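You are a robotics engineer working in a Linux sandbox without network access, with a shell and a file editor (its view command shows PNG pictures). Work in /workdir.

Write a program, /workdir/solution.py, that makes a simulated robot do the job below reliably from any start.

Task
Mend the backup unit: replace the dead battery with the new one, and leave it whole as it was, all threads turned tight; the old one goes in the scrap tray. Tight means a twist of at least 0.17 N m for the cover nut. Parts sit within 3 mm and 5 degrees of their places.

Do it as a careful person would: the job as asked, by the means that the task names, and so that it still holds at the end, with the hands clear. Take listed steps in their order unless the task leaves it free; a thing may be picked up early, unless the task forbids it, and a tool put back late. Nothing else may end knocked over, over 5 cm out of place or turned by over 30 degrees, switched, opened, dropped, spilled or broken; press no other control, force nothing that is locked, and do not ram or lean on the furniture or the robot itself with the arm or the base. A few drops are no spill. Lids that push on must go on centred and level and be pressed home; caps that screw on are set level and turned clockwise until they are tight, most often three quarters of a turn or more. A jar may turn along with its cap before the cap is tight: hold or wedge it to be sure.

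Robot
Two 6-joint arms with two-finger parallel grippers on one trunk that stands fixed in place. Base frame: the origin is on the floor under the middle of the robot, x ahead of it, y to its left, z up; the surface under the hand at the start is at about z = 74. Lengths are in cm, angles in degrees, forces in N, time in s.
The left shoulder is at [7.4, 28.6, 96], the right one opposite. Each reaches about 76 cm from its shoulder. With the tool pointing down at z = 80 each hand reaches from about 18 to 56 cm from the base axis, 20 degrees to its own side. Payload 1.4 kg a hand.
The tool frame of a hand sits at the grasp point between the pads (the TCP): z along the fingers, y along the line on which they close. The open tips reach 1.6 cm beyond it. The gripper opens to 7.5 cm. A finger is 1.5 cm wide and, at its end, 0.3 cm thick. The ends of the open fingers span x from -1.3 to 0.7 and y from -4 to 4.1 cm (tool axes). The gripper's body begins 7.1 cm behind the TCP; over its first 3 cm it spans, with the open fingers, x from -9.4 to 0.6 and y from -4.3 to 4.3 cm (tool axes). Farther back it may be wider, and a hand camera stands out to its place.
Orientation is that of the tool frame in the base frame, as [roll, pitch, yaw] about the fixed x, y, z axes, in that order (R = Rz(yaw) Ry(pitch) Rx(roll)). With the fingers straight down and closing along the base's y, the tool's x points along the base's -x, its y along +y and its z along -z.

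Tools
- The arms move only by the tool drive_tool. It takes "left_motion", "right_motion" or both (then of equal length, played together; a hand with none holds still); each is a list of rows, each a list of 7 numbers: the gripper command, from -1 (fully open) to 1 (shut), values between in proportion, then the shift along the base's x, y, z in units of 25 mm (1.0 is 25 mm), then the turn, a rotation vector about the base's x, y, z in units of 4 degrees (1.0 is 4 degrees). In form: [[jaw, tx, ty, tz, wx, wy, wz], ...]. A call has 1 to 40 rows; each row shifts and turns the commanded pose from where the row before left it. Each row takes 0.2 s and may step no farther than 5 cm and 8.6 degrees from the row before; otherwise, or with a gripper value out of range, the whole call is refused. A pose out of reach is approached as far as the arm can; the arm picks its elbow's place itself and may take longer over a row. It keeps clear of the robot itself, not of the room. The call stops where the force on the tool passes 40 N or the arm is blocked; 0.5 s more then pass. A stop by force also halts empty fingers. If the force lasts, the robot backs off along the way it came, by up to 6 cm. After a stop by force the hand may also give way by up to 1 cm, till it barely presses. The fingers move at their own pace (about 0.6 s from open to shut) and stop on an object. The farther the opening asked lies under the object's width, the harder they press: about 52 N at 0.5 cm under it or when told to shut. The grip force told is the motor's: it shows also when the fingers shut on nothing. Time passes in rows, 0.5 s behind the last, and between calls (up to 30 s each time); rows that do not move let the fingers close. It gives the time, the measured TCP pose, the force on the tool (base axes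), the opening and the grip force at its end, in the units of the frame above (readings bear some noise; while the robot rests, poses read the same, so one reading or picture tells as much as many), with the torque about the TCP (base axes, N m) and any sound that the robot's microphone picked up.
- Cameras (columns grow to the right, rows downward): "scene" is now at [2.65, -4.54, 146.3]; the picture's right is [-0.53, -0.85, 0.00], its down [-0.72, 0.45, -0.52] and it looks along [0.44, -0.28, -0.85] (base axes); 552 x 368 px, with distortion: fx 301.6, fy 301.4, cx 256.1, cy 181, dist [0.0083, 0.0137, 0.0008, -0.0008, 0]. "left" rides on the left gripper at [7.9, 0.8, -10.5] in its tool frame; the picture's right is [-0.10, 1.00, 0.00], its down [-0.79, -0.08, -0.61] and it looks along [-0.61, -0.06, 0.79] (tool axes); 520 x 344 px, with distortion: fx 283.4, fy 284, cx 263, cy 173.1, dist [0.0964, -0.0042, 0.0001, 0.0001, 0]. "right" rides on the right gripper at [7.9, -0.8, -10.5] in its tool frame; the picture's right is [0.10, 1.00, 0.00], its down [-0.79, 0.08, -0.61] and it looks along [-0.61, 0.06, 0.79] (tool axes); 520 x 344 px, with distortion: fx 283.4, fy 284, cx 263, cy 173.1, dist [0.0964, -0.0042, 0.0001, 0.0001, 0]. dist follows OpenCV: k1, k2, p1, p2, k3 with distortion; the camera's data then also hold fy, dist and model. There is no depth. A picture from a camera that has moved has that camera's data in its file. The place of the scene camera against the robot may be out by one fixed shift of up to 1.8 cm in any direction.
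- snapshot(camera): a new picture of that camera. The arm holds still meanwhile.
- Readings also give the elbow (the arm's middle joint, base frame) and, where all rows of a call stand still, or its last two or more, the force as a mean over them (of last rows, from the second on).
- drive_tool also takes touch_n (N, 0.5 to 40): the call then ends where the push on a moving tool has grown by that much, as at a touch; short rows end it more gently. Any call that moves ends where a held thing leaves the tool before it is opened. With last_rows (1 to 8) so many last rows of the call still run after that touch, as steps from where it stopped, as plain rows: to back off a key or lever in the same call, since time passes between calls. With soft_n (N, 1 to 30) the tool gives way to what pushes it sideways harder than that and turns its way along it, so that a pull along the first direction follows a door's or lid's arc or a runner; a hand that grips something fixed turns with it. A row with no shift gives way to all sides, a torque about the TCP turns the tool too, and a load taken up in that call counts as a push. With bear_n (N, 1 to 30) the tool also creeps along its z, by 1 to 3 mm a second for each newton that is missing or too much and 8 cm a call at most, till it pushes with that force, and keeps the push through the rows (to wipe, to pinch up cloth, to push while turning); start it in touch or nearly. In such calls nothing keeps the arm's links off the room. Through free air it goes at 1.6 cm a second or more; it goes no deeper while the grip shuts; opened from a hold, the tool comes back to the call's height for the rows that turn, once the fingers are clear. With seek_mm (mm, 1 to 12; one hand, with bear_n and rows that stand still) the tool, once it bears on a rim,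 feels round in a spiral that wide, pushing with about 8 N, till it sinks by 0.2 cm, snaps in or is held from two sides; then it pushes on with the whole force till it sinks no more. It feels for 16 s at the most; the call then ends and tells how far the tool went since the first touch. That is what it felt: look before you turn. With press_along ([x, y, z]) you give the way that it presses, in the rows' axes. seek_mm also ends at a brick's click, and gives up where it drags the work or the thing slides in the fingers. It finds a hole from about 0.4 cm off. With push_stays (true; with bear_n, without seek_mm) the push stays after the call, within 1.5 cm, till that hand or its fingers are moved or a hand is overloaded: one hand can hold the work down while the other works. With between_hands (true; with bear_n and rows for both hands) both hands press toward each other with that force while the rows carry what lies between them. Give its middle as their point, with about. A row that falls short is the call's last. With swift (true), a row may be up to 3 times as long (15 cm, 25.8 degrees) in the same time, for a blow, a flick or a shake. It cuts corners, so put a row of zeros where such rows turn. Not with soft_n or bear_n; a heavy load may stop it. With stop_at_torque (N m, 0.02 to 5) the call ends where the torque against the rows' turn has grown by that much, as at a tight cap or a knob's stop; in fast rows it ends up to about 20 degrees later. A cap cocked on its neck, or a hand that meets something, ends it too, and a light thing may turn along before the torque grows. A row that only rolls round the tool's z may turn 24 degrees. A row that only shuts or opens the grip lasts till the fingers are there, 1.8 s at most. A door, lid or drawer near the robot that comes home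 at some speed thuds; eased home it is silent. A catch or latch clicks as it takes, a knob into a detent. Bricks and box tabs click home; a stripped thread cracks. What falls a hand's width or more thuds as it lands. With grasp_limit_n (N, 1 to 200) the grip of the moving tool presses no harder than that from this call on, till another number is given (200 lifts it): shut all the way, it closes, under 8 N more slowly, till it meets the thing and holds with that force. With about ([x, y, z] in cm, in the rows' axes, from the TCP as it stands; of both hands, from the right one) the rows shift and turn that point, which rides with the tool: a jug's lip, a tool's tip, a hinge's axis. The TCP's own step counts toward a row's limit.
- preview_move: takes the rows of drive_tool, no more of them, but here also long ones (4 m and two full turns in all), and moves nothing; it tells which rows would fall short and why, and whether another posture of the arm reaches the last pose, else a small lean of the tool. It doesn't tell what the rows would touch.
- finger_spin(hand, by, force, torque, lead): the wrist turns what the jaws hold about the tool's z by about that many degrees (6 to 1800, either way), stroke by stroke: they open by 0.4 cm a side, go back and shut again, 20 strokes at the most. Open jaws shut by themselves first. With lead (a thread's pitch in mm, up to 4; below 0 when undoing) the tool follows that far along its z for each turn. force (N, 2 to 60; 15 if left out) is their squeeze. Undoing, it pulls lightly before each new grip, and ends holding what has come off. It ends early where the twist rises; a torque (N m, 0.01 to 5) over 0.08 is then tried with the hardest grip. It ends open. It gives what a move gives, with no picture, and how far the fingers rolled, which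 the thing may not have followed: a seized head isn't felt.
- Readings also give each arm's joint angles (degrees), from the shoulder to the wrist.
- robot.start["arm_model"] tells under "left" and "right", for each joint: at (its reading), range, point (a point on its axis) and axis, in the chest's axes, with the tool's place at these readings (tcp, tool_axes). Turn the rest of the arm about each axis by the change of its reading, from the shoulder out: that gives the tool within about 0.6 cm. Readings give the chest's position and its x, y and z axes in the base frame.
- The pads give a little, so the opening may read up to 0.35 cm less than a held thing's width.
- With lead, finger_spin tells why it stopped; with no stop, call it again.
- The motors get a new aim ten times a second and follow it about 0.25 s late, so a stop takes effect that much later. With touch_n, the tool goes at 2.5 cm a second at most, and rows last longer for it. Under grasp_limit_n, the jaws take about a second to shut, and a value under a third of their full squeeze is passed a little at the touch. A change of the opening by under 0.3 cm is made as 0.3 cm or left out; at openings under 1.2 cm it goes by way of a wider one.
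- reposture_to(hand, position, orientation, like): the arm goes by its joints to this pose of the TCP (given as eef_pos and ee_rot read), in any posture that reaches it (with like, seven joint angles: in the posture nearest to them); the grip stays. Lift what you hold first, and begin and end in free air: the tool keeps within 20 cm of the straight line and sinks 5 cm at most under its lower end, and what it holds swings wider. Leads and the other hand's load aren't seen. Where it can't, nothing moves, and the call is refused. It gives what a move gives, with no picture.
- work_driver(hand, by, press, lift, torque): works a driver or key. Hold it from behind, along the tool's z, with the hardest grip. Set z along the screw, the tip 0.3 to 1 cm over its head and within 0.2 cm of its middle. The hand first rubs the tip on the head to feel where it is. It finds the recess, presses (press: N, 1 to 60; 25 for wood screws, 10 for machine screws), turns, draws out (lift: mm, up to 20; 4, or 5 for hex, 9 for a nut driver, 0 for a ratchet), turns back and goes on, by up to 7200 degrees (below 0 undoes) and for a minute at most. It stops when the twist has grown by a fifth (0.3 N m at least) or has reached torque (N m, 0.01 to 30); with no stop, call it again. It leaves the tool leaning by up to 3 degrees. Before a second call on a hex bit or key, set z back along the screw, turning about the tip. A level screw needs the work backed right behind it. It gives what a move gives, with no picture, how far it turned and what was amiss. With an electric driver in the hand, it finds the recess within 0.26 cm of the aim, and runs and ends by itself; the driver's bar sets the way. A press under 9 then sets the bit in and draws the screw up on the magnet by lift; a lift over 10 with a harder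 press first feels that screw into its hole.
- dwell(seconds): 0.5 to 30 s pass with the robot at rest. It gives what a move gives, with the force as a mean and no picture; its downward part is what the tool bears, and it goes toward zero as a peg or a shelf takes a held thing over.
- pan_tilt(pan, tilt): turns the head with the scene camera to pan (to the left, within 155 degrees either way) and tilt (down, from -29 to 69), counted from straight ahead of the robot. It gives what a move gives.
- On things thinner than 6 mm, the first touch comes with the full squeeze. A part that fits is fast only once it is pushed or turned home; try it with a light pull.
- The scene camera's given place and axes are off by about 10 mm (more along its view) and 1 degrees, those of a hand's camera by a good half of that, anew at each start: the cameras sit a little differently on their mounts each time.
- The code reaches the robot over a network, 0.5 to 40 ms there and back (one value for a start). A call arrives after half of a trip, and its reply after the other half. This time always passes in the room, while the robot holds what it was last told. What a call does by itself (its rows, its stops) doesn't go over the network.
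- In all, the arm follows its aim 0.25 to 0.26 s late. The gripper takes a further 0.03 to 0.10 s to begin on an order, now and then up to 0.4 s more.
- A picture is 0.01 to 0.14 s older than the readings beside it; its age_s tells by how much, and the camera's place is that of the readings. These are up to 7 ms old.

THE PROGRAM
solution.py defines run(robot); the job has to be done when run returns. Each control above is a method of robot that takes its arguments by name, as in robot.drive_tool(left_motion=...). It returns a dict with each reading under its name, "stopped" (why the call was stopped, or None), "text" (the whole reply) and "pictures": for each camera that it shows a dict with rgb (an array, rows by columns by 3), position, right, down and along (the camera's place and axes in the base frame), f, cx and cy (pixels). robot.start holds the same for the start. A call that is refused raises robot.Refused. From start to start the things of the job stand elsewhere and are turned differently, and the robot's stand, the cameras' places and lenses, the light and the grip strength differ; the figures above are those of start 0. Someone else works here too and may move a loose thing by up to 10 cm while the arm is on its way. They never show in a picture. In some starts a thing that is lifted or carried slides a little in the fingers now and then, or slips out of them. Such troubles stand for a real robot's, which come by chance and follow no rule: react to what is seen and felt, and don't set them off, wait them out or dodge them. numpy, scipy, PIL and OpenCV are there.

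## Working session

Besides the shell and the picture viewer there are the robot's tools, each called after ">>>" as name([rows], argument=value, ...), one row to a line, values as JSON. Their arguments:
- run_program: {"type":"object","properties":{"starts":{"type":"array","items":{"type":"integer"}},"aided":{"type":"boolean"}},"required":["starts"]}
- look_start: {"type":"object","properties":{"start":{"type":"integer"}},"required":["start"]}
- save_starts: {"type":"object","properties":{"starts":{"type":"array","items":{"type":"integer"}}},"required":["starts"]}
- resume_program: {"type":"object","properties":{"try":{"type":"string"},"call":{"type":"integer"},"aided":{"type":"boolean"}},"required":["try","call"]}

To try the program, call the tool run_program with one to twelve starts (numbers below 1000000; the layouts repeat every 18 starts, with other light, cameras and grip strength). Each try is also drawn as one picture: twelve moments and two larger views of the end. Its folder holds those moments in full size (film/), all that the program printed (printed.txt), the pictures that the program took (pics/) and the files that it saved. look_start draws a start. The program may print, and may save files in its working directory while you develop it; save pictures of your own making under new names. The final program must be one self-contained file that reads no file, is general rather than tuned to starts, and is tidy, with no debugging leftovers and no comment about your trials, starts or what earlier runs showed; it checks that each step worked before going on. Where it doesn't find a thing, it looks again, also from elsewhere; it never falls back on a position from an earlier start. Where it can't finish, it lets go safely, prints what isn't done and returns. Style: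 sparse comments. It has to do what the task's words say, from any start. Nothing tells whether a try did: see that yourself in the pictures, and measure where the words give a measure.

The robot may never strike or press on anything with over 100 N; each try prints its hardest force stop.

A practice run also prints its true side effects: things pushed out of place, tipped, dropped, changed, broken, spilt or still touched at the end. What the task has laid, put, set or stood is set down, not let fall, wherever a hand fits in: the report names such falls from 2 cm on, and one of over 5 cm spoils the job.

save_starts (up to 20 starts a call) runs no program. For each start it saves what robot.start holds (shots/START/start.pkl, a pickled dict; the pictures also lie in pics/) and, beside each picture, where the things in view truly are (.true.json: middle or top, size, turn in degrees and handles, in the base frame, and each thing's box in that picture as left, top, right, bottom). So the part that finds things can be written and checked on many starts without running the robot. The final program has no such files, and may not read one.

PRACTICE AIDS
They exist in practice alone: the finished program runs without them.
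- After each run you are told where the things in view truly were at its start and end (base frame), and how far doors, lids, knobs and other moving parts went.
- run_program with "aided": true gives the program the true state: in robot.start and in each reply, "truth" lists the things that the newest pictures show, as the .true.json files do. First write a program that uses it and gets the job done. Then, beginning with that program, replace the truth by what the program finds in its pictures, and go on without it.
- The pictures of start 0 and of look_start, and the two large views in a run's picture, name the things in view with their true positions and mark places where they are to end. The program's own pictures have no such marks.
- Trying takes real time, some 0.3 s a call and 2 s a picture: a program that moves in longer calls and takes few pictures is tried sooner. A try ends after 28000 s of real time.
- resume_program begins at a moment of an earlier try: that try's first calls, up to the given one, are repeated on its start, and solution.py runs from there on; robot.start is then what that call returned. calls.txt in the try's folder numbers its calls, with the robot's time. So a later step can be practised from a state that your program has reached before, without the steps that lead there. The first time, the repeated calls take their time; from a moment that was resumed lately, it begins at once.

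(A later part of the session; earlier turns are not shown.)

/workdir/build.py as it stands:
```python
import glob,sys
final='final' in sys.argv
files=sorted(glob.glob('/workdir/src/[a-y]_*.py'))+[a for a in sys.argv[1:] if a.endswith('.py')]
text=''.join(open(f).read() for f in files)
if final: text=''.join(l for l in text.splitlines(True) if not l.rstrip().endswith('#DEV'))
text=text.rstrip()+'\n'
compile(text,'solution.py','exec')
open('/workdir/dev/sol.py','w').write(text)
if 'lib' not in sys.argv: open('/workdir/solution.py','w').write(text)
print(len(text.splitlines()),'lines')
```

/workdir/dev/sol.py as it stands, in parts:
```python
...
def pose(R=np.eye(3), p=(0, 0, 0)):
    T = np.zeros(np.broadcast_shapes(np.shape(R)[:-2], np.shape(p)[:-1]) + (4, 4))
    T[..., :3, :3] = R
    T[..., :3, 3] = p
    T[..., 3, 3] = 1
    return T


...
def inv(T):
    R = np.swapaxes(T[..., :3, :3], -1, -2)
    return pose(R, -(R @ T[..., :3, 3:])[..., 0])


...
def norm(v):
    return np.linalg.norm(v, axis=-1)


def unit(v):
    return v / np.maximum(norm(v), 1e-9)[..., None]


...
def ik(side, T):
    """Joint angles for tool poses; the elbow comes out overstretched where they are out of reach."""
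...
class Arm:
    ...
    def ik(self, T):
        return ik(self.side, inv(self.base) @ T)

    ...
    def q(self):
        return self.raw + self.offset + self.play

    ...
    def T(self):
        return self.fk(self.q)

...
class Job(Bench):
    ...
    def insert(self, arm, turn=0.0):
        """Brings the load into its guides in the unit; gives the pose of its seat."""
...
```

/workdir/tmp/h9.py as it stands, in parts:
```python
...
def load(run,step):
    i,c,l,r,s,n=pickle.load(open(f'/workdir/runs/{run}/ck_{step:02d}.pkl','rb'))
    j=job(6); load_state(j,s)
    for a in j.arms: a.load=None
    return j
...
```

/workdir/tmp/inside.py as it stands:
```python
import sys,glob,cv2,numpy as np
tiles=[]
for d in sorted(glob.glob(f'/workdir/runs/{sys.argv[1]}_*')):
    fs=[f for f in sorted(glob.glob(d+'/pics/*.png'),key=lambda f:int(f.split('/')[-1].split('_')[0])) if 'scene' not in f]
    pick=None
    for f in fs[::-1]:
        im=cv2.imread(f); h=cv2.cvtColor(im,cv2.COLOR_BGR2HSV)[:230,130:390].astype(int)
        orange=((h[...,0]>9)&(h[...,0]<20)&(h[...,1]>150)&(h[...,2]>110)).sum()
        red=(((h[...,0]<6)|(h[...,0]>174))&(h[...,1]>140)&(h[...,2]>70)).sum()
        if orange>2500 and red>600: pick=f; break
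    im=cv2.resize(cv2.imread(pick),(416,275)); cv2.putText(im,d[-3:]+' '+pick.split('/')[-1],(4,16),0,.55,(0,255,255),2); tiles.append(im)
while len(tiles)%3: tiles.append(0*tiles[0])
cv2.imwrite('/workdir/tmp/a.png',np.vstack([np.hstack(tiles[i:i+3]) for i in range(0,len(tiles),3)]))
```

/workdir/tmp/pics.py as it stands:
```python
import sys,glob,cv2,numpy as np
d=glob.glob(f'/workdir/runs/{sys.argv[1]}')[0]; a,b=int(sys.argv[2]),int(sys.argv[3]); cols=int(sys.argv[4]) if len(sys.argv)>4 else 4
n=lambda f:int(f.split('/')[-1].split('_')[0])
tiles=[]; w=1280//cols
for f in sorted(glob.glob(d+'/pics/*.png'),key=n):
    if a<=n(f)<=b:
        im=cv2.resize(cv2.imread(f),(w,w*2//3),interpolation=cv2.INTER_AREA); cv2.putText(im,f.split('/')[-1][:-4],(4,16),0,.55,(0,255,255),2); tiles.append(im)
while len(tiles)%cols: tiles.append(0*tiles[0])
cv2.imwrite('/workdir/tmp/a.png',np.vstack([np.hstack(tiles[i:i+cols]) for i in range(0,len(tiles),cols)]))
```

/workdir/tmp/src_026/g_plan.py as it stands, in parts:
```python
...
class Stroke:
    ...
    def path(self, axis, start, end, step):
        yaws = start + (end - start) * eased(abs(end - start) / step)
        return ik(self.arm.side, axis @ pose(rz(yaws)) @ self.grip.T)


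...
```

>>> run_program(starts=[426,427,428,429,430,431,505,506,507,509,511,512])

```text
start 426: the program ran to its end; ended at 1131 s after 628 calls; force stops 0; side effects: none; picture: runs/084_start426/film.png
truly, at the start (base frame, cm): backup unit case middle [48.0, 23.2, 78.9], turned -36.0 degrees; new battery middle [59.6, -4.9, 76.8], turned -94.0 degrees; backup unit cover middle [48.0, 23.2, 81.5], turned -36.0 degrees; cover nut middle [40.3, 25.0, 83.6], turned -36.0 degrees; cover nut middle [52.0, 16.5, 83.6], turned -36.0 degrees; scrap tray top [50.7, -20.4, 74.4], turned -96.0 degrees; scrap tray middle [50.7, -20.4, 75.7], turned -96.0 degrees
truly, at the end (base frame, cm): backup unit case middle [47.9, 23.2, 78.9], turned -37.0 degrees; backup unit cover middle [47.7, 23.2, 81.5], turned -37.0 degrees; cover nut middle [40.2, 25.0, 83.6], turned 11.0 degrees; cover nut middle [51.8, 16.4, 83.6], turned -83.0 degrees; dead battery middle [50.3, -20.6, 77.2], turned 174.0 degrees; folded orange t-shirt middle [50.7, -47.7, 76.9], turned -89.0 degrees; folded orange t-shirt middle [52.5, -48.4, 74.9], turned -91.0 degrees
The battery is replaced and the unit is closed.

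start 427: the program ran to its end; ended at 1111 s after 598 calls; force stops 0; side effects: none; picture: runs/084_start427/film.png
truly, at the start (base frame, cm): backup unit case middle [50.9, 18.8, 78.9], turned -74.0 degrees; new battery middle [68.5, 0.2, 76.8], turned -119.0 degrees; backup unit cover middle [50.9, 18.8, 81.5], turned -74.0 degrees; cover nut middle [45.9, 24.8, 83.6], turned -74.0 degrees; cover nut middle [49.9, 11.0, 83.6], turned -74.0 degrees; scrap tray top [60.0, -21.7, 74.4], turned -92.0 degrees; scrap tray middle [60.0, -21.7, 75.7], turned -92.0 degrees
truly, at the end (base frame, cm): backup unit case middle [50.8, 18.7, 78.9], turned -74.0 degrees; backup unit cover middle [50.7, 18.8, 81.5], turned -74.0 degrees; cover nut middle [45.8, 24.8, 83.6], turned -25.0 degrees; cover nut middle [49.8, 11.0, 83.6], turned 179.0 degrees; dead battery middle [60.1, -21.7, 77.2], turned 178.0 degrees; scrap tray top [60.0, -21.7, 74.4], turned -92.0 degrees
The battery is replaced and the unit is closed.

start 428: the program ran to its end; ended at 1167 s after 695 calls; force stops 0; side effects: none; picture: runs/084_start428/film.png
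truly, at the start (base frame, cm): backup unit case middle [55.3, 17.8, 78.9], turned -112.0 degrees; new battery middle [73.0, -1.5, 76.8], turned -92.0 degrees; backup unit cover middle [55.3, 17.8, 81.5], turned -112.0 degrees; cover nut middle [55.1, 25.6, 83.6], turned -112.0 degrees; cover nut middle [49.7, 12.3, 83.6], turned -112.0 degrees; scrap tray top [63.1, -17.1, 74.4], turned -88.0 degrees
truly, at the end (base frame, cm): backup unit case middle [55.2, 17.8, 78.9], turned -112.0 degrees; backup unit cover middle [55.1, 17.8, 81.5], turned -112.0 degrees; cover nut middle [55.0, 25.6, 83.6], turned 130.0 degrees; cover nut middle [49.6, 12.2, 83.6], turned 174.0 degrees; dead battery middle [61.2, -16.2, 77.2], turned 152.0 degrees; scrap tray top [63.1, -17.1, 74.4], turned -88.0 degrees
The battery is replaced and the unit is closed.

start 429: the program ran to its end; ended at 1006 s after 541 calls; force stops 0; side effects: none; picture: runs/084_start429/film.png
truly, at the start (base frame, cm): backup unit case middle [46.5, 18.6, 78.9], turned -97.0 degrees; new battery middle [69.4, 9.7, 76.8], turned -44.0 degrees; backup unit cover middle [46.5, 18.6, 81.5], turned -97.0 degrees; cover nut middle [44.3, 26.1, 83.6], turned -97.0 degrees; cover nut middle [42.5, 11.8, 83.6], turned -97.0 degrees; scrap tray top [66.8, -13.0, 74.4], turned -50.0 degrees; backup unit leaflet middle [72.6, 36.3, 87.3], turned -42.0 degrees
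truly, at the end (base frame, cm): backup unit case middle [46.5, 18.6, 78.9], turned -98.0 degrees; backup unit cover middle [46.4, 18.5, 81.5], turned -98.0 degrees; cover nut middle [44.4, 26.1, 83.6], turned -21.0 degrees; cover nut middle [42.5, 11.8, 83.6], turned -92.0 degrees; dead battery middle [66.0, -12.3, 77.2], turned -140.0 degrees; screen cloth middle [9.2, 59.0, 74.3], its own corners [[10.1, 44.7, 74.3], [23.2, 59.4, 74.3], [8.4, 72.7, 74.3], [-4.7, 57.9, 74.3]], 100% lying open; screwdriver middle [29.3, 74.2, 75.1], turned -135.0 degrees
The battery is replaced and the unit is closed.

start 430: the program ran to its end; ended at 1020 s after 531 calls; force stops 0; side effects: none; picture: runs/084_start430/film.png
truly, at the start (base frame, cm): backup unit case middle [48.7, 30.8, 78.9], turned -122.0 degrees; new battery middle [63.7, -7.1, 76.8], turned -77.0 degrees; backup unit cover middle [48.7, 30.8, 81.5], turned -122.0 degrees; cover nut middle [49.9, 38.5, 83.6], turned -122.0 degrees; cover nut middle [42.2, 26.4, 83.6], turned -122.0 degrees; scrap tray top [47.1, -17.4, 74.4], turned -99.0 degrees; scrap tray middle [47.1, -17.4, 75.7], turned -99.0 degrees
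truly, at the end (base frame, cm): backup unit case middle [48.6, 30.8, 78.9], turned -123.0 degrees; backup unit cover middle [48.5, 30.8, 81.5], turned -123.0 degrees; cover nut middle [49.9, 38.6, 83.6], turned -86.0 degrees; cover nut middle [42.1, 26.4, 83.6], turned -86.0 degrees; dead battery middle [46.7, -17.5, 77.2], turned 151.0 degrees
The battery is replaced and the unit is closed.

start 431: the program ran to its end; ended at 1134 s after 620 calls; force stops 0; side effects: none; picture: runs/084_start431/film.png
truly, at the start (base frame, cm): backup unit case middle [52.5, 19.7, 78.9], turned -72.0 degrees; new battery middle [71.9, -8.2, 76.8], turned 147.0 degrees; backup unit cover middle [52.5, 19.7, 81.5], turned -72.0 degrees; cover nut middle [47.3, 25.6, 83.6], turned -72.0 degrees; cover nut middle [51.7, 11.9, 83.6], turned -72.0 degrees; scrap tray top [53.6, -26.1, 74.4], turned -88.0 degrees; scrap tray middle [53.6, -26.1, 75.7], turned -88.0 degrees
truly, at the end (base frame, cm): backup unit case middle [52.5, 19.7, 78.9], turned -73.0 degrees; backup unit cover middle [52.4, 19.7, 81.5], turned -73.0 degrees; cover nut middle [47.4, 25.7, 83.6], turned -71.0 degrees; cover nut middle [51.7, 11.9, 83.6], turned -29.0 degrees; dead battery middle [52.9, -26.0, 77.2], turned 2.0 degrees
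The battery is replaced and the unit is closed.

start 505: the program ran to its end; ended at 1014 s after 529 calls; force stops 0; side effects: none; picture: runs/084_start505/film.png
truly, at the start (base frame, cm): backup unit case middle [49.9, 37.2, 78.9], turned -91.0 degrees; new battery middle [58.3, 1.0, 76.8], turned -102.0 degrees; backup unit cover middle [49.9, 37.2, 81.5], turned -91.0 degrees; cover nut middle [47.0, 44.4, 83.6], turned -91.0 degrees; cover nut middle [46.7, 30.0, 83.6], turned -91.0 degrees; scrap tray top [50.8, -18.9, 74.4], turned -72.0 degrees; scrap tray middle [50.8, -18.9, 75.7], turned -72.0 degrees; folded orange t-shirt middle [50.7, -47.7, 76.9], turned -89.0 degrees; folded orange t-shirt middle [52.5, -48.4, 74.9], turned -91.0 degrees
truly, at the end (base frame, cm): backup unit case middle [50.0, 37.2, 78.9], turned -91.0 degrees; backup unit cover middle [49.8, 37.1, 81.5], turned -91.0 degrees; cover nut middle [47.0, 44.4, 83.6], turned -47.0 degrees; cover nut middle [46.7, 30.0, 83.6], turned -33.0 degrees; dead battery middle [46.1, -20.3, 77.2], turned 119.0 degrees; scrap tray top [50.8, -18.9, 74.4], turned -72.0 degrees; folded orange t-shirt middle [50.7, -47.7, 76.9], turned -89.0 degrees; folded orange t-shirt middle [52.5, -48.4, 74.9], turned -91.0 degrees
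The battery is replaced and the unit is closed.

start 506: the program ran to its end; ended at 1132 s after 628 calls; force stops 0; side effects: none; picture: runs/084_start506/film.png
truly, at the start (base frame, cm): backup unit case middle [50.8, 20.7, 78.9], turned -62.0 degrees; new battery middle [56.7, 1.4, 76.8], turned -100.0 degrees; backup unit cover middle [50.8, 20.7, 81.5], turned -62.0 degrees; cover nut middle [44.6, 25.6, 83.6], turned -62.0 degrees; cover nut middle [51.5, 12.9, 83.6], turned -62.0 degrees; scrap tray top [41.3, -10.6, 74.4], turned -83.0 degrees; scrap tray middle [41.3, -10.6, 75.7], turned -83.0 degrees
truly, at the end (base frame, cm): backup unit case middle [50.7, 20.7, 78.9], turned -62.0 degrees; backup unit cover middle [50.8, 20.8, 81.5], turned -62.0 degrees; cover nut middle [44.6, 25.6, 83.6], turned 16.0 degrees; cover nut middle [51.4, 12.9, 83.6], turned -42.0 degrees; dead battery middle [40.7, -9.7, 77.2], turned 7.0 degrees; folded orange t-shirt middle [50.7, -42.7, 76.9], turned -89.0 degrees; folded orange t-shirt middle [52.5, -43.4, 74.9], turned -91.0 degrees
The battery is replaced and the unit is closed.

start 507: the program ran to its end; ended at 1172 s after 628 calls; force stops 0; side effects: none; picture: runs/084_start507/film.png
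truly, at the start (base frame, cm): backup unit case middle [52.1, 17.9, 78.9], turned -73.0 degrees; new battery middle [70.9, -13.6, 76.8], turned -85.0 degrees; backup unit cover middle [52.1, 17.9, 81.5], turned -73.0 degrees; cover nut middle [47.0, 23.8, 83.6], turned -73.0 degrees; cover nut middle [51.3, 10.1, 83.6], turned -73.0 degrees; scrap tray top [50.9, -23.6, 74.4], turned -93.0 degrees; scrap tray middle [50.9, -23.6, 75.7], turned -93.0 degrees
truly, at the end (base frame, cm): backup unit case middle [51.9, 17.9, 78.9], turned -74.0 degrees; backup unit cover middle [51.8, 18.0, 81.5], turned -74.0 degrees; cover nut middle [46.9, 24.0, 83.6], turned 0.0 degrees; cover nut middle [50.9, 10.1, 83.6], turned 159.0 degrees; dead battery middle [50.3, -23.6, 77.2], turned -2.0 degrees
The battery is replaced and the unit is closed.

start 509: the program ran to its end; ended at 1072 s after 574 calls; force stops 0; side effects: none; picture: runs/084_start509/film.png
truly, at the start (base frame, cm): backup unit case middle [49.9, 29.5, 78.9], turned -61.0 degrees; new battery middle [70.7, -4.6, 76.8], turned -3.0 degrees; backup unit cover middle [49.9, 29.6, 81.5], turned -61.0 degrees; cover nut middle [43.7, 34.3, 83.6], turned -61.0 degrees; cover nut middle [50.7, 21.8, 83.6], turned -61.0 degrees; scrap tray middle [53.2, -22.2, 75.7], turned -122.0 degrees
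truly, at the end (base frame, cm): backup unit case middle [49.9, 29.5, 78.9], turned -61.0 degrees; backup unit cover middle [49.7, 29.6, 81.5], turned -60.0 degrees; cover nut middle [43.6, 34.3, 83.6], turned -40.0 degrees; cover nut middle [50.7, 21.7, 83.6], turned -61.0 degrees; dead battery middle [52.6, -22.5, 77.2], turned -32.0 degrees
The battery is replaced and the unit is closed.

start 511: the program ran to its end; ended at 1184 s after 648 calls; force stops 1, the hardest at 40 N; side effects: none; picture: runs/084_start511/film.png
truly, at the start (base frame, cm): backup unit case middle [49.1, 10.2, 78.9], turned -73.0 degrees; new battery middle [73.8, 11.2, 76.8], turned -47.0 degrees; backup unit cover middle [49.1, 10.2, 81.5], turned -73.0 degrees; cover nut middle [44.0, 16.1, 83.6], turned -73.0 degrees; cover nut middle [48.3, 2.4, 83.6], turned -73.0 degrees; scrap tray top [70.2, -6.9, 74.4], turned -34.0 degrees
truly, at the end (base frame, cm): backup unit case middle [49.1, 10.2, 78.9], turned -73.0 degrees; backup unit cover middle [49.0, 10.2, 81.5], turned -73.0 degrees; cover nut middle [44.0, 16.1, 83.6], turned -21.0 degrees; cover nut middle [48.2, 2.4, 83.6], turned -131.0 degrees; dead battery middle [70.5, -8.1, 77.2], turned -154.0 degrees; scrap tray top [69.8, -8.0, 74.4], turned -33.0 degrees; screen cloth middle [16.2, 59.0, 74.3], its own corners [[17.2, 44.7, 74.3], [30.3, 59.4, 74.3], [15.5, 72.7, 74.3], [2.4, 57.9, 74.3]], 100% lying open; charger box middle [3.5, -79.2, 75.8], turned -131.0 degrees
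The battery is replaced and the unit is closed.

start 512: the program ran to its end; ended at 1173 s after 678 calls; force stops 0; side effects: none; picture: runs/084_start512/film.png
truly, at the start (base frame, cm): backup unit case middle [53.0, 13.8, 78.9], turned -66.0 degrees; new battery middle [59.2, -5.5, 76.8], turned -91.0 degrees; backup unit cover middle [53.0, 13.8, 81.5], turned -66.0 degrees; cover nut middle [47.3, 19.1, 83.6], turned -66.0 degrees; cover nut middle [53.1, 5.9, 83.6], turned -66.0 degrees; scrap tray middle [44.8, -17.2, 75.7], turned -86.0 degrees
truly, at the end (base frame, cm): backup unit case middle [52.8, 13.7, 78.9], turned -67.0 degrees; backup unit cover middle [52.8, 13.8, 81.5], turned -67.0 degrees; cover nut middle [47.2, 19.2, 83.6], turned -27.0 degrees; cover nut middle [52.8, 5.9, 83.6], turned -171.0 degrees; dead battery middle [45.7, -17.4, 77.2], turned -26.0 degrees; scrap tray top [44.8, -17.3, 74.4], turned -86.0 degrees; folded orange t-shirt middle [50.7, -47.7, 76.9], turned -89.0 degrees; folded orange t-shirt middle [52.5, -48.4, 74.9], turned -91.0 degrees
The battery is replaced and the unit is closed.
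```

```bash
cd /workdir && python tmp/inside.py 084 && cp tmp/a.png tmp/b.png; grep -n "pan_tilt\|reposture" runs/084_start511/calls.txt; sed -n 1,140p runs/084_start511/calls.txt | sed 's/ s drive_tool//; s/ s snapshot/S/' | tr '\n' ';'; ls runs/084_start511/film
```

```text
1:1 1.3 s pan_tilt
5:5 3.3 s reposture_to
12:12 10.6 s reposture_to
294:294 565.5 s pan_tilt
298:298 573.1 s reposture_to
300:300 575.5 s pan_tilt
320:320 607.2 s pan_tilt
1 1.3 s pan_tilt;2 1.4S;3 2.3;4 2.4S;5 3.3 s reposture_to;6 6.6;7 7.4;8 7.4S;9 8.7;10 9.7;11 9.7S;12 10.6 s reposture_to;13 14.3;14 15.1;15 15.1S;16 16.2;17 16.2S;18 30.6;19 30.7S;20 34.4;21 34.4S;22 38.6;23 38.6S;24 44.7;25 44.7S;26 51.0;27 51.0S;28 55.5;29 55.5S;30 61.8;31 61.8S;32 68.7;33 73.7;34 73.7S;35 78.0;36 78.0S;37 81.5;38 81.5S;39 84.9;40 85.0S;41 88.4;42 88.5S;43 92.7;44 92.8S;45 98.0;46 102.7;47 102.7S;48 113.4;49 115.6;50 115.7S;51 117.2;52 118.8;53 120.3;54 122.6;55 122.7S;56 127.1;57 127.1S;58 129.6;59 131.1;60 131.9;61 132.8;62 134.8;63 134.8S;64 143.7;65 148.7;66 148.8S;67 150.9;68 152.3;69 156.9;70 157.6;71 158.6;72 161.8;73 163.4;74 167.9;75 168.9;76 169.8;77 173.0;78 174.3;79 179.0;80 179.8;81 180.7;82 183.9;83 185.2;84 189.8;85 190.5;86 191.5;87 194.8;88 196.1;89 200.7;90 201.4;91 202.4;92 205.5;93 207.0;94 211.6;95 212.3;96 213.3;97 216.4;98 217.8;99 222.3;100 223.1;101 224.0;102 227.2;103 228.7;104 233.3;105 234.1;106 235.2;107 238.5;108 239.8;109 244.4;110 245.1;111 246.1;112 249.2;113 250.6;114 255.2;115 256.7;116 257.5;117 258.4;118 261.6;119 262.9;120 267.5;121 268.8;122 270.6;123 272.1;124 272.2S;125 275.8;126 275.9S;127 278.1;128 279.8;129 280.6;130 281.5;131 283.5;132 283.5S;133 284.4;134 291.2;135 291.3S;136 293.2;137 294.6;138 297.9;139 298.7;140 299.6;00_0s.png
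01_39s.png
02_98s.png
03_152s.png
04_216s.png
05_307s.png
06_479s.png
07_607s.png
08_713s.png
09_833s.png
10_1035s.png
11_1184s.png
```

View /workdir/runs/084_start511/film.png

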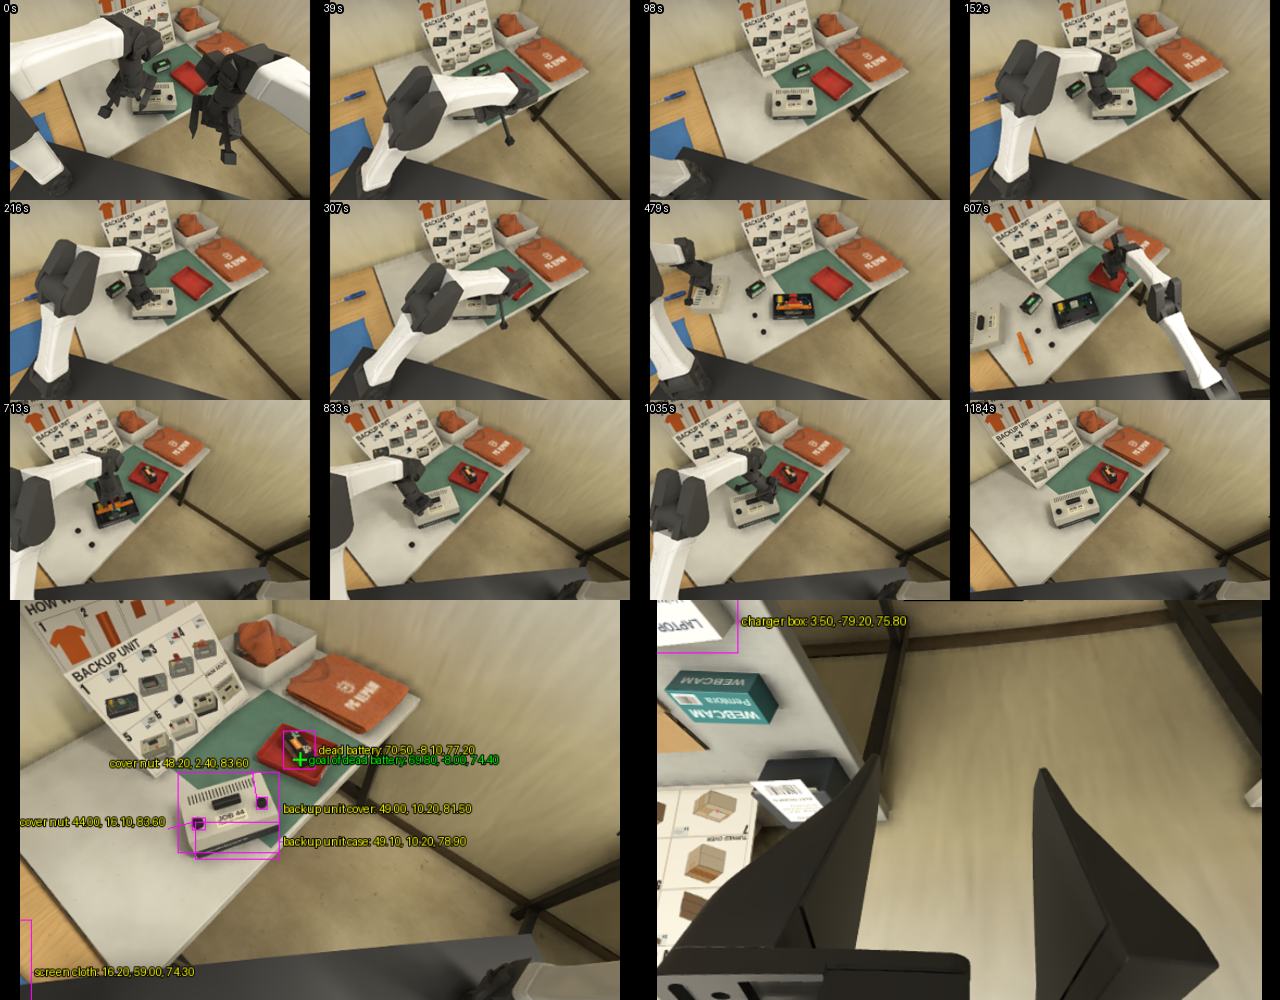

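View /workdir/tmp/b.png

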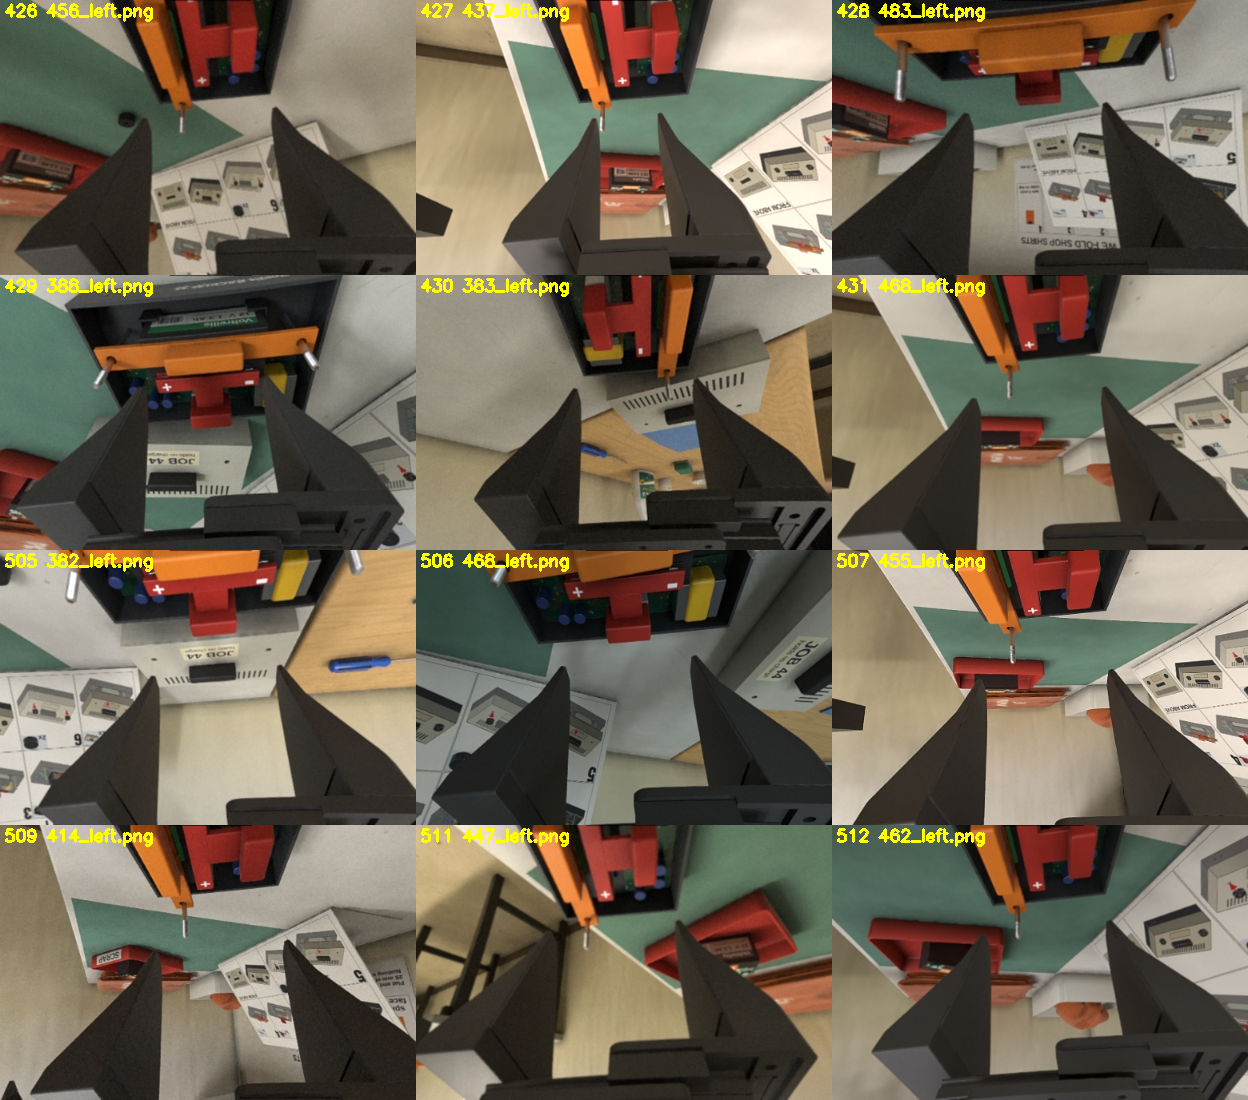

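```bash
cd /workdir && sed -n 280,335p runs/084_start511/calls.txt | sed 's/ s drive_tool//; s/ s snapshot/S/' | tr '\n' ';'; python - <<'E'
import glob,json
fs=sorted(glob.glob('runs/084_start511/pics/*.png'),key=lambda f:int(f.split('/')[-1].split('_')[0]))
print([f.split('/')[-1][:-4] for f in fs if 310<int(f.split('/')[-1].split('_')[0])<400])
E
cat > solution.py <<'E'
def run(robot):
    print(robot.start.get('stopped')); print('\n'.join(l for l in robot.start['text'].splitlines() if 'left' not in l and 'chest' not in l))
E
python tmp/pics.py 084_start511 320 385 4
```

```text
280 538.1;281 538.1S;282 541.0;283 544.2;284 550.2;285 550.2S;286 552.4;287 553.1;288 553.9;289 555.3;290 558.1;291 558.1S;292 563.7;293 563.8S;294 565.5 s pan_tilt;295 565.6S;296 566.7;297 572.3;298 573.1 s reposture_to;299 574.4;300 575.5 s pan_tilt;301 575.5S;302 583.7;303 583.7S;304 586.1;305 587.6;306 588.4;307 589.3;308 591.3;309 591.3S;310 593.9;311 595.4;312 595.5S;313 596.9;314 598.6;315 600.1;316 602.5;317 602.5S;318 605.6;319 605.6S;320 607.2 s pan_tilt;321 607.2S;322 609.2;323 610.8;324 611.5;325 612.5;326 614.5;327 614.5S;328 615.7;329 620.5;330 624.3;331 624.3S;332 625.7;333 627.5;334 628.2;335 629.0;['312_left', '314_left', '321_left', '325_right', '331_right', '334_right', '336_scene', '342_scene', '344_right', '350_right', '353_right', '358_right', '360_right', '363_scene', '369_right', '373_left', '381_left', '383_left', '386_left', '398_left']
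```

View /workdir/tmp/a.png

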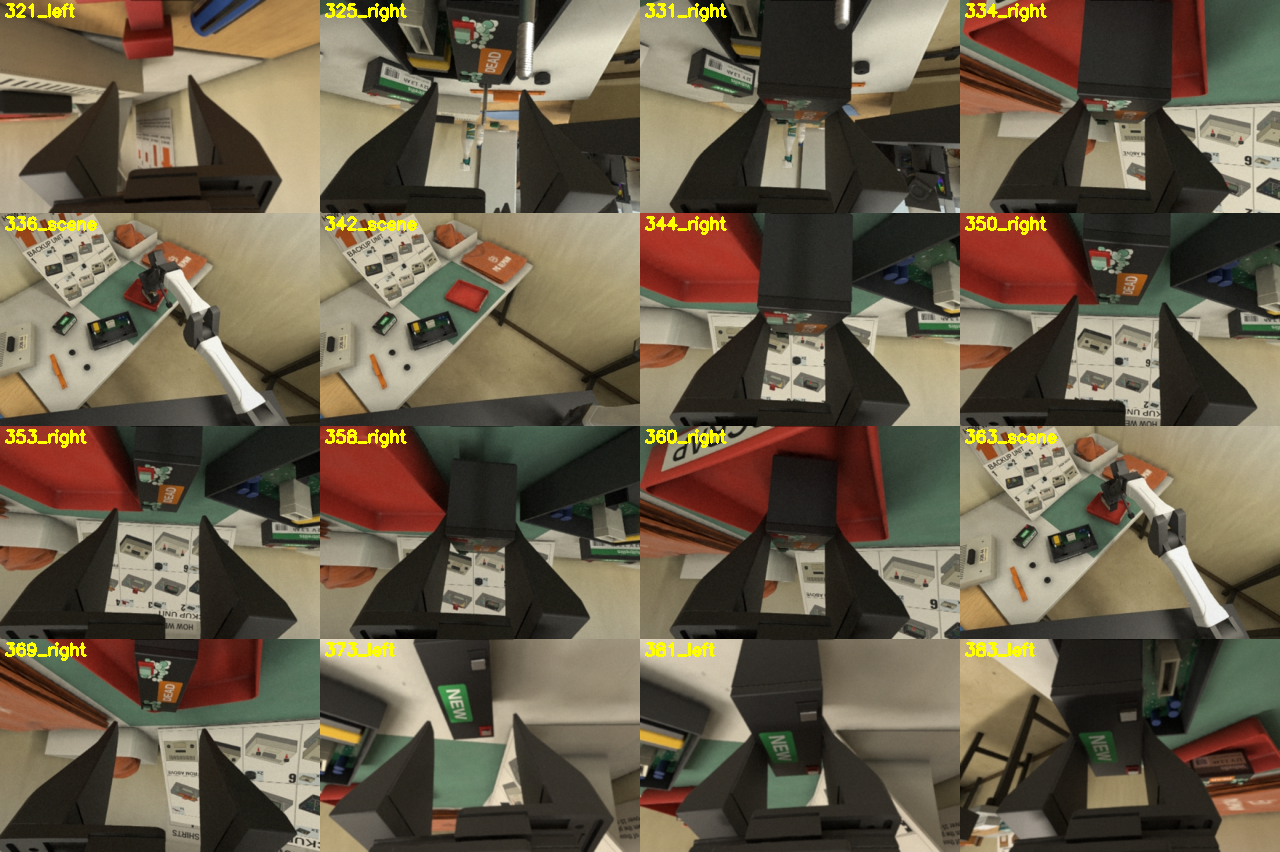

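>>> resume_program(try="084_start511", call=297)

```text
start 511: the program ran to its end; ended at 572 s after 0 calls; force stops 1, the hardest at 40 N; side effects: ups dead is still touched; picture: runs/085_start511/film.png
truly, at the start (base frame, cm): backup unit case middle [49.1, 10.2, 78.9], turned -73.0 degrees; new battery middle [73.8, 11.2, 76.8], turned -47.0 degrees; backup unit cover middle [49.1, 10.2, 81.5], turned -73.0 degrees; cover nut middle [44.0, 16.1, 83.6], turned -73.0 degrees; cover nut middle [48.3, 2.4, 83.6], turned -73.0 degrees; scrap tray top [70.2, -6.9, 74.4], turned -34.0 degrees
truly, at the end (base frame, cm): backup unit case middle [49.1, 10.2, 78.9], turned -73.0 degrees; new battery middle [53.9, 31.8, 76.8], turned -30.0 degrees; clamp bar middle [32.8, 31.8, 75.2], turned -150.0 degrees; backup unit cover middle [43.4, 49.6, 77.5], turned 15.0 degrees; contact bridge middle [40.1, 64.0, 75.0], turned -105.0 degrees; cover nut middle [39.8, 27.1, 74.8], turned 92.0 degrees; cover nut middle [32.8, 20.1, 74.8], turned -66.0 degrees; dead battery middle [25.4, -52.0, 107.9], turned 125.0 degrees; scrap tray top [69.3, -7.7, 74.4], turned -33.0 degrees; screen cloth middle [16.2, 59.0, 74.3], its own corners [[17.2, 44.7, 74.3], [30.3, 59.4, 74.3], [15.5, 72.7, 74.3], [2.4, 57.9, 74.3]], 100% lying open
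None
clock: 572.3
right_eef_pos: [24.75, -53.12, 109.47]
right_ee_rot: [-178.8, 28.8, 126.3]
right_contact_force: [0.8, -3.4, -1.0]
right_torque: [-0.05, -0.11, 0.14]
right_width: 4.29
right_grip_force: 51.1
right_joint angles: [-49.7, -6.3, 0.0, 85.7, 71.9, 93.1, 3.5]
right_elbow: [5.39, -29.3, 122.2]
right joints allow a turn about the tool's z of: [120.0, -130.0]
head pan, tilt: [-5.6, 54.9]
stops so far: 1, the hardest at 40 N
```

```bash
cd /workdir && cp tmp/final_077.py solution.py; ls runs/076_start302 | head; sed -n 200,215p runs/076_start302/log.txt | cut -c1-260; cat dev/hooks.py | head -80
```

```text
calls.txt
ck_00.pkl
ck_01.pkl
ck_02.pkl
ck_03.pkl
ck_04.pkl
ck_05.pkl
ck_06.pkl
ck_07.pkl
ck_08.pkl
193 317 pull [ 0.45 -0.06  2.61 -0.21 -1.15 -0.21] [10.3 -2.9 -1.4]
194 318 lift left nut [-0.11  0.04 -0.1   0.18  0.3   0.22] [-4.9  0.8 -2.7]
195 318 snap 35 left
195 318 gauge left nut fit 0.85 45 in tool [ 0.01  0.    0.03 -0.02  0.11  0.03] width 2.11 [40.82 35.58 35.52]
195 318 route left nut l x-0.0 yaw0 lean30/0 ->(50,30,-30) c3.6
196 323 travel left 1 4 [ -5.  33. 107.  14.  73. -31.] miss [-0.41  0.11 -0.46 -0.11 -0.66 -0.4 ]
197 323 snap 36 left
197 323 gauge left nut fit 0.76 45 in tool [ 0.02  0.   -0.02 -0.02  0.05  0.02] width 2.11 [26.73 23.21 23.21]
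199 327 put left nut 0.20 [-0.34  0.03  0.06 -0.13  0.77  0.02] [-1.8  1.6  5.6]
203 331 snap 37 left
203 331 see left nut 0.40 fit 0.89 77 like 0.85 [ 0.09 -0.01  0.02  0.01  0.   -0.  ] err [   0.02    0.22    0.02 -140.14]
203 331 === STEP 3 take off the right nut cpu 20
203 331 stroke left 15 -345 -195 -270
205 335 travel left 4 1 [ 21.  48.  57.  71.  75. -75.] miss [ 0.14 -0.07  0.23  0.    0.22 -0.08]
206 335 snap 38 left
206 335 see backup unit 0.40 fit 0.97 295 like 0.83 [-0.18 -0.08 -0.03 -0.21  0.19  0.39] err [0.02 0.1  0.02 0.14]
import pickle, os, time, glob, numpy as np, cv2
np.set_printoptions(precision=2, suppress=True, linewidth=200)
DEV=dict(n=0, calls=0, clock=0, truth=[], f=None, t0=time.process_time())
def log(*a):
    if DEV['f'] is None: DEV['f']=open('log.txt','a')
    print('%d %.0f'%(DEV['calls'],DEV['clock']), *[('%.2f'%x if isinstance(x,(float,np.floating)) else x) for x in a], file=DEV['f'], flush=True)
def keep(name, obj):
    with open(name+'.pkl','ab') as f: pickle.dump(obj,f)
def note_call(r):
    DEV['calls']+=1; DEV['clock']=r.get('clock',DEV['clock']); DEV['truth']=r.get('truth',DEV['truth'])
def keep_view(v, cam, r, **k):
    v.n=DEV['n']; v.cam=cam
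    pickle.dump(dict(cam=cam,pic=v.picture,camera=v.camera,hidden=np.packbits(v.hidden),truth=DEV['truth'],r={a:b for a,b in r.items() if a not in('pictures','truth','text','arm_model')},**k),open('snap%03d.pkl'%DEV['n'],'wb'))
    log('snap',DEV['n'],cam); DEV['n']+=1
def keep_marks(v):
    if hasattr(v,'n') and hasattr(v,'marks'): pickle.dump(v.marks,open('marks%03d.pkl'%v.n,'wb'))
NAMES={'backup unit':'backup unit case','left nut':'cover nut','right nut':'cover nut','cover':'backup unit cover'}
def error(name,T,shape):
    best=None
    for t in DEV['truth'] or []:
        if t['name']==NAMES.get(name,name):
            P=shape.blocks().reshape(-1,3); c=(P.min(0)+P.max(0))/2
            if name=='backup unit': c[2]=4.95
            if 'top' in t: c[2]=.4
            d=np.r_[T[:3,:3]@c+T[:3,3]-t.get('centre',t.get('top')),(np.degrees(np.arctan2(T[1,0],T[0,0]))-t['yaw']+180)%360-180]
            if best is None or np.abs(d[:3]).sum()<np.abs(best[:3]).sum(): best=d
    return best
def show_route(route):
    return ' ; '.join('%s x%.1f yaw%.0f lean%.0f/%.0f ->(%.0f,%.0f,%.0f) c%.1f'%(l.arm.name[0],l.grip.T[0,3],np.degrees(np.arctan2(-l.grip.T[0,1],l.grip.T[1,1])),l.grip.lean,l.grip.skew+l.grip.roll,*l.target[:2,3],np.degrees(np.arctan2(l.target[1,0],l.target[0,0])),l.cost) for l in route) or 'NONE'
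def state(job):
    s={k:v for k,v in job.__dict__.items() if isinstance(v,(np.ndarray,float,int))}
    s['_arms']=[{k:v for k,v in a.__dict__.items() if k not in('link','load','hold')} for a in job.arms]
    s['_things']=[{k:getattr(t,k) for k in('T','inside','claims','astray')} for t in job.things]
    return s
def checkpoint(job,i,name):
    log('=== STEP',i,name,'cpu %.0f'%(time.process_time()-DEV['t0']))
    r=job.link.readings
    pickle.dump((i,r['clock'],r['left_eef_pos'],r['right_eef_pos'],state(job),DEV['calls']),open('ck_%02d.pkl'%i,'wb'))
def load_state(job,s):
    s=dict(s)
    for a,d in zip(job.arms,s.pop('_arms')): a.__dict__.update(d)
    for t,d in zip(job.things,s.pop('_things')): t.__dict__.update(d)
    job.__dict__.update(s)
def restore(job,g):
    r=job.link.readings
    if r['clock']<1: return 0
    for f in sorted(glob.glob('/workdir/runs/*/ck_*.pkl'),reverse=True):
        i,c,l,rr,s,n=pickle.load(open(f,'rb'))
        if abs(c-r['clock'])<.15 and np.abs(np.r_[l,rr]-np.r_[r['left_eef_pos'],r['right_eef_pos']]).max()<.1:
            load_state(job,s); DEV['calls']=n; log('restored',f); return i
    raise RuntimeError('no checkpoint')
def keep_track(view,job,kind,thing,T,spread,others,frame,match):
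    keep_marks(view)
    names={id(t.shape):t.name for t in job.things}
    keep('tracks',dict(n=view.n,kind=kind,thing=thing.name,inside=[t.name for t in job.things if t.inside],T=T,spread=spread,others=[(names[id(s)],U) for s,U in others],frame=frame,out=match.T,fit=match.fit))
```

```bash
cd /workdir && cat > tmp/elbow.py <<'E'
import glob,pickle,numpy as np
rows=[]
for d in sorted(glob.glob('/workdir/runs/06[0-9]_*')+glob.glob('/workdir/runs/076_*')):
    for f in sorted(glob.glob(d+'/snap*.pkl')):
        try: s=pickle.load(open(f,'rb'))
        except Exception as e: continue
        if s['cam']=='scene': continue
        r=s['r']; c=s['cam']
        rows.append((r[c+'_joint angles'][3],np.linalg.norm(r[c+'_contact_force']),r[c+'_grip_force']>5 and r[c+'_width']>3.8,int(d.split('start')[1])))
a=np.array(rows,float); np.save('/workdir/tmp/elbow.npy',a); print(len(a),len(set(a[:,3])))
for lo,hi in ((0,24),(24,26),(26,28),(28,31),(31,35),(35,40),(40,50),(50,180)):
    for b in (0,1):
        m=(a[:,0]>=lo)&(a[:,0]<hi)&(a[:,2]==b)
        if m.any(): print(lo,hi,'battery' if b else 'other',m.sum(),'F med %.0f max %.0f'%(np.median(a[m,1]),a[m,1].max()), sorted(set((a[m,3]%18).astype(int).tolist())) if hi<=35 else '')
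E
timeout 550 python tmp/elbow.py
```

```text
4729 61
24 26 other 2 F med 13 max 14 [11]
26 28 other 5 F med 7 max 14 [10, 11, 13, 14]
26 28 battery 2 F med 12 max 13 [6, 8]
28 31 other 12 F med 5 max 14 [6, 8, 10, 14, 17]
28 31 battery 2 F med 15 max 17 [14, 17]
31 35 other 43 F med 10 max 18 [3, 4, 5, 6, 7, 8, 9, 10, 12, 13, 14, 15, 17]
31 35 battery 14 F med 9 max 20 [4, 6, 8, 9, 10, 12, 13, 14, 17]
35 40 other 107 F med 9 max 20 
35 40 battery 38 F med 10 max 24 
40 50 other 280 F med 8 max 19 
40 50 battery 109 F med 10 max 23 
50 180 other 3426 F med 5 max 17 
50 180 battery 689 F med 7 max 19 
```

```bash
cd /workdir && python build.py lib >/dev/null; cat runs/084_start511/pics/334_right.json | head -c 700; echo; cat > tmp/elb2.py <<'E'
import sys,glob,json,numpy as np
sys.path.insert(0,'/workdir/tmp'); import final_077 as S
np.set_printoptions(precision=1,suppress=True)
def cam(j): return S.pose(np.array([j['right'],j['down'],j['along']]).T,j['position'])
def mount(side):
    s=1 if side=='left' else -1
    return S.pose(np.array([S.unit(np.array(v)) for v in([-0.10*s,1,0],[-.79,-.08*s,-.61],[-.61,-.06*s,.79])]).T,[7.9,.8*s,-10.5])
for d in sorted(glob.glob('/workdir/runs/077_*')+glob.glob('/workdir/runs/084_*')+glob.glob('/workdir/runs/070_*')+glob.glob('/workdir/runs/071_*')):
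    out=[]
    for f in sorted(glob.glob(d+'/pics/*.json')):
        side=f[:-5].split('_')[-1]
        if side=='scene': continue
        j=json.load(open(f)); T=cam(j)@S.inv(mount(side)); q=S.ik(1 if side=='left' else -1,T)
        if q[2]<30: out.append('%s:%.0f'%(f.split('/')[-1][:-5],q[2]))
    if out: print(d.split('/')[-1],*out)
E
python tmp/elb2.py
```

```text
{"position": [56.86, -14.45, 85.4], "right": [-0.5088, 0.8579, -0.0711], "down": [0.0895, 0.1349, 0.9868], "along": [0.8562, 0.4958, -0.1453], "f": 283.4, "cx": 263.0, "cy": 173.1, "fy": 284.0, "dist": [0.0964, -0.0042, 0.0001, 0.0001, 0], "model": "radial", "age_s": 0.036}
070_start206 069_right:29
070_start209 051_right:22
071_start1004 368_left:30
071_start1022 448_left:29
071_start1049 307_left:25
071_start212 370_left:20 507_left:17
071_start215 342_left:28
077_start422 069_right:21
077_start425 050_right:28
084_start426 063_right:29
084_start431 432_left:27
084_start505 300_left:30 308_left:27
084_start512 072_right:30
```

```bash
cd /workdir && cat > solution.py <<'E'
def run(robot):
    print(robot.start.get('stopped')); print('\n'.join(l for l in robot.start['text'].splitlines() if 'left' not in l and 'chest' not in l))
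E
python - <<'E'
import sys,json,numpy as np
sys.path.insert(0,'/workdir/tmp'); import final_077 as S
np.set_printoptions(precision=1,suppress=True)
s=-1
M=S.pose(np.array([S.unit(np.array(v)) for v in([-0.10*s,1,0],[-.79,-.08*s,-.61],[-.61,-.06*s,.79])]).T,[7.9,.8*s,-10.5])
for n in (331,334,344,360):
    j=json.load(open(f'runs/084_start511/pics/{n}_right.json')); T=S.pose(np.array([j['right'],j['down'],j['along']]).T,j['position'])@S.inv(M)
    print(n,T[:3,3],S.ik(-1,T))
E
```

```text
331 [47.  10.9 86.4] [ 37.9  62.4  41.1  54.4  52.3 -63.7]
334 [68.1 -7.9 83.4] [18.6 73.1 30.7 32.4 84.5 -5.9]
344 [59.3 -1.2 83.4] [ 25.7  54.2  67.2  15.7  76.4 -15.2]
360 [68.2 -8.9 84.3] [17.8 68.5 38.2 28.1 84.7 -6.4]
```

>>> resume_program(try="084_start511", call=296)

```text
start 511: the program ran to its end; ended at 567 s after 0 calls; force stops 1, the hardest at 40 N; side effects: ups dead is still touched; picture: runs/086_start511/film.png
truly, at the start (base frame, cm): backup unit case middle [49.1, 10.2, 78.9], turned -73.0 degrees; new battery middle [73.8, 11.2, 76.8], turned -47.0 degrees; backup unit cover middle [49.1, 10.2, 81.5], turned -73.0 degrees; cover nut middle [44.0, 16.1, 83.6], turned -73.0 degrees; cover nut middle [48.3, 2.4, 83.6], turned -73.0 degrees; scrap tray top [70.2, -6.9, 74.4], turned -34.0 degrees
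truly, at the end (base frame, cm): backup unit case middle [49.1, 10.2, 78.9], turned -73.0 degrees; new battery middle [53.9, 31.8, 76.8], turned -30.0 degrees; clamp bar middle [32.8, 31.8, 75.2], turned -150.0 degrees; backup unit cover middle [43.4, 49.6, 77.5], turned 15.0 degrees; contact bridge middle [40.1, 64.0, 75.0], turned -105.0 degrees; cover nut middle [39.8, 27.1, 74.8], turned 92.0 degrees; cover nut middle [32.8, 20.1, 74.8], turned -66.0 degrees; dead battery middle [65.1, -9.4, 78.0], turned -154.0 degrees; scrap tray top [69.4, -7.7, 74.4], turned -33.0 degrees; scrap tray middle [69.4, -7.7, 75.7], turned -33.0 degrees; screen cloth middle [16.2, 59.0, 74.3], its own corners [[17.2, 44.7, 74.3], [30.3, 59.4, 74.3], [15.5, 72.7, 74.3], [2.4, 57.9, 74.3]], 100% lying open; folded orange t-shirt middle [97.9, -26.2, 76.9], turned -44.0 degrees; folded orange t-shirt middle [99.6, -25.4, 74.9], turned -46.0 degrees; backup unit leaflet middle [87.0, 26.3, 87.3], turned -37.0 degrees
stopped in row 2 (right hand): the force on the tool passed its limit at 40 N (the readings are from after the stop); the commanded pose is now the measured one
clock: 566.7
right_eef_pos: [66.04, -8.61, 80.22]
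right_ee_rot: [178.9, 37.4, -154.0]
right_contact_force: [12.0, 3.2, -5.3]
right_torque: [0.01, 0.07, 0.04]
right_width: 4.29
right_grip_force: 51.1
right_joint angles: [18.6, 75.3, 0.0, 30.1, 37.6, 84.4, -6.0]
right_elbow: [32.09, -21.2, 102.7]
right joints allow a turn about the tool's z of: [120.0, -110.0]
head pan, tilt: [-5.6, 54.9]
stops so far: 1, the hardest at 40 N
stopped in row 2 (right hand): the force on the tool passed its limit at 40 N (the readings are from after the stop); the commanded pose is now the measured one
```

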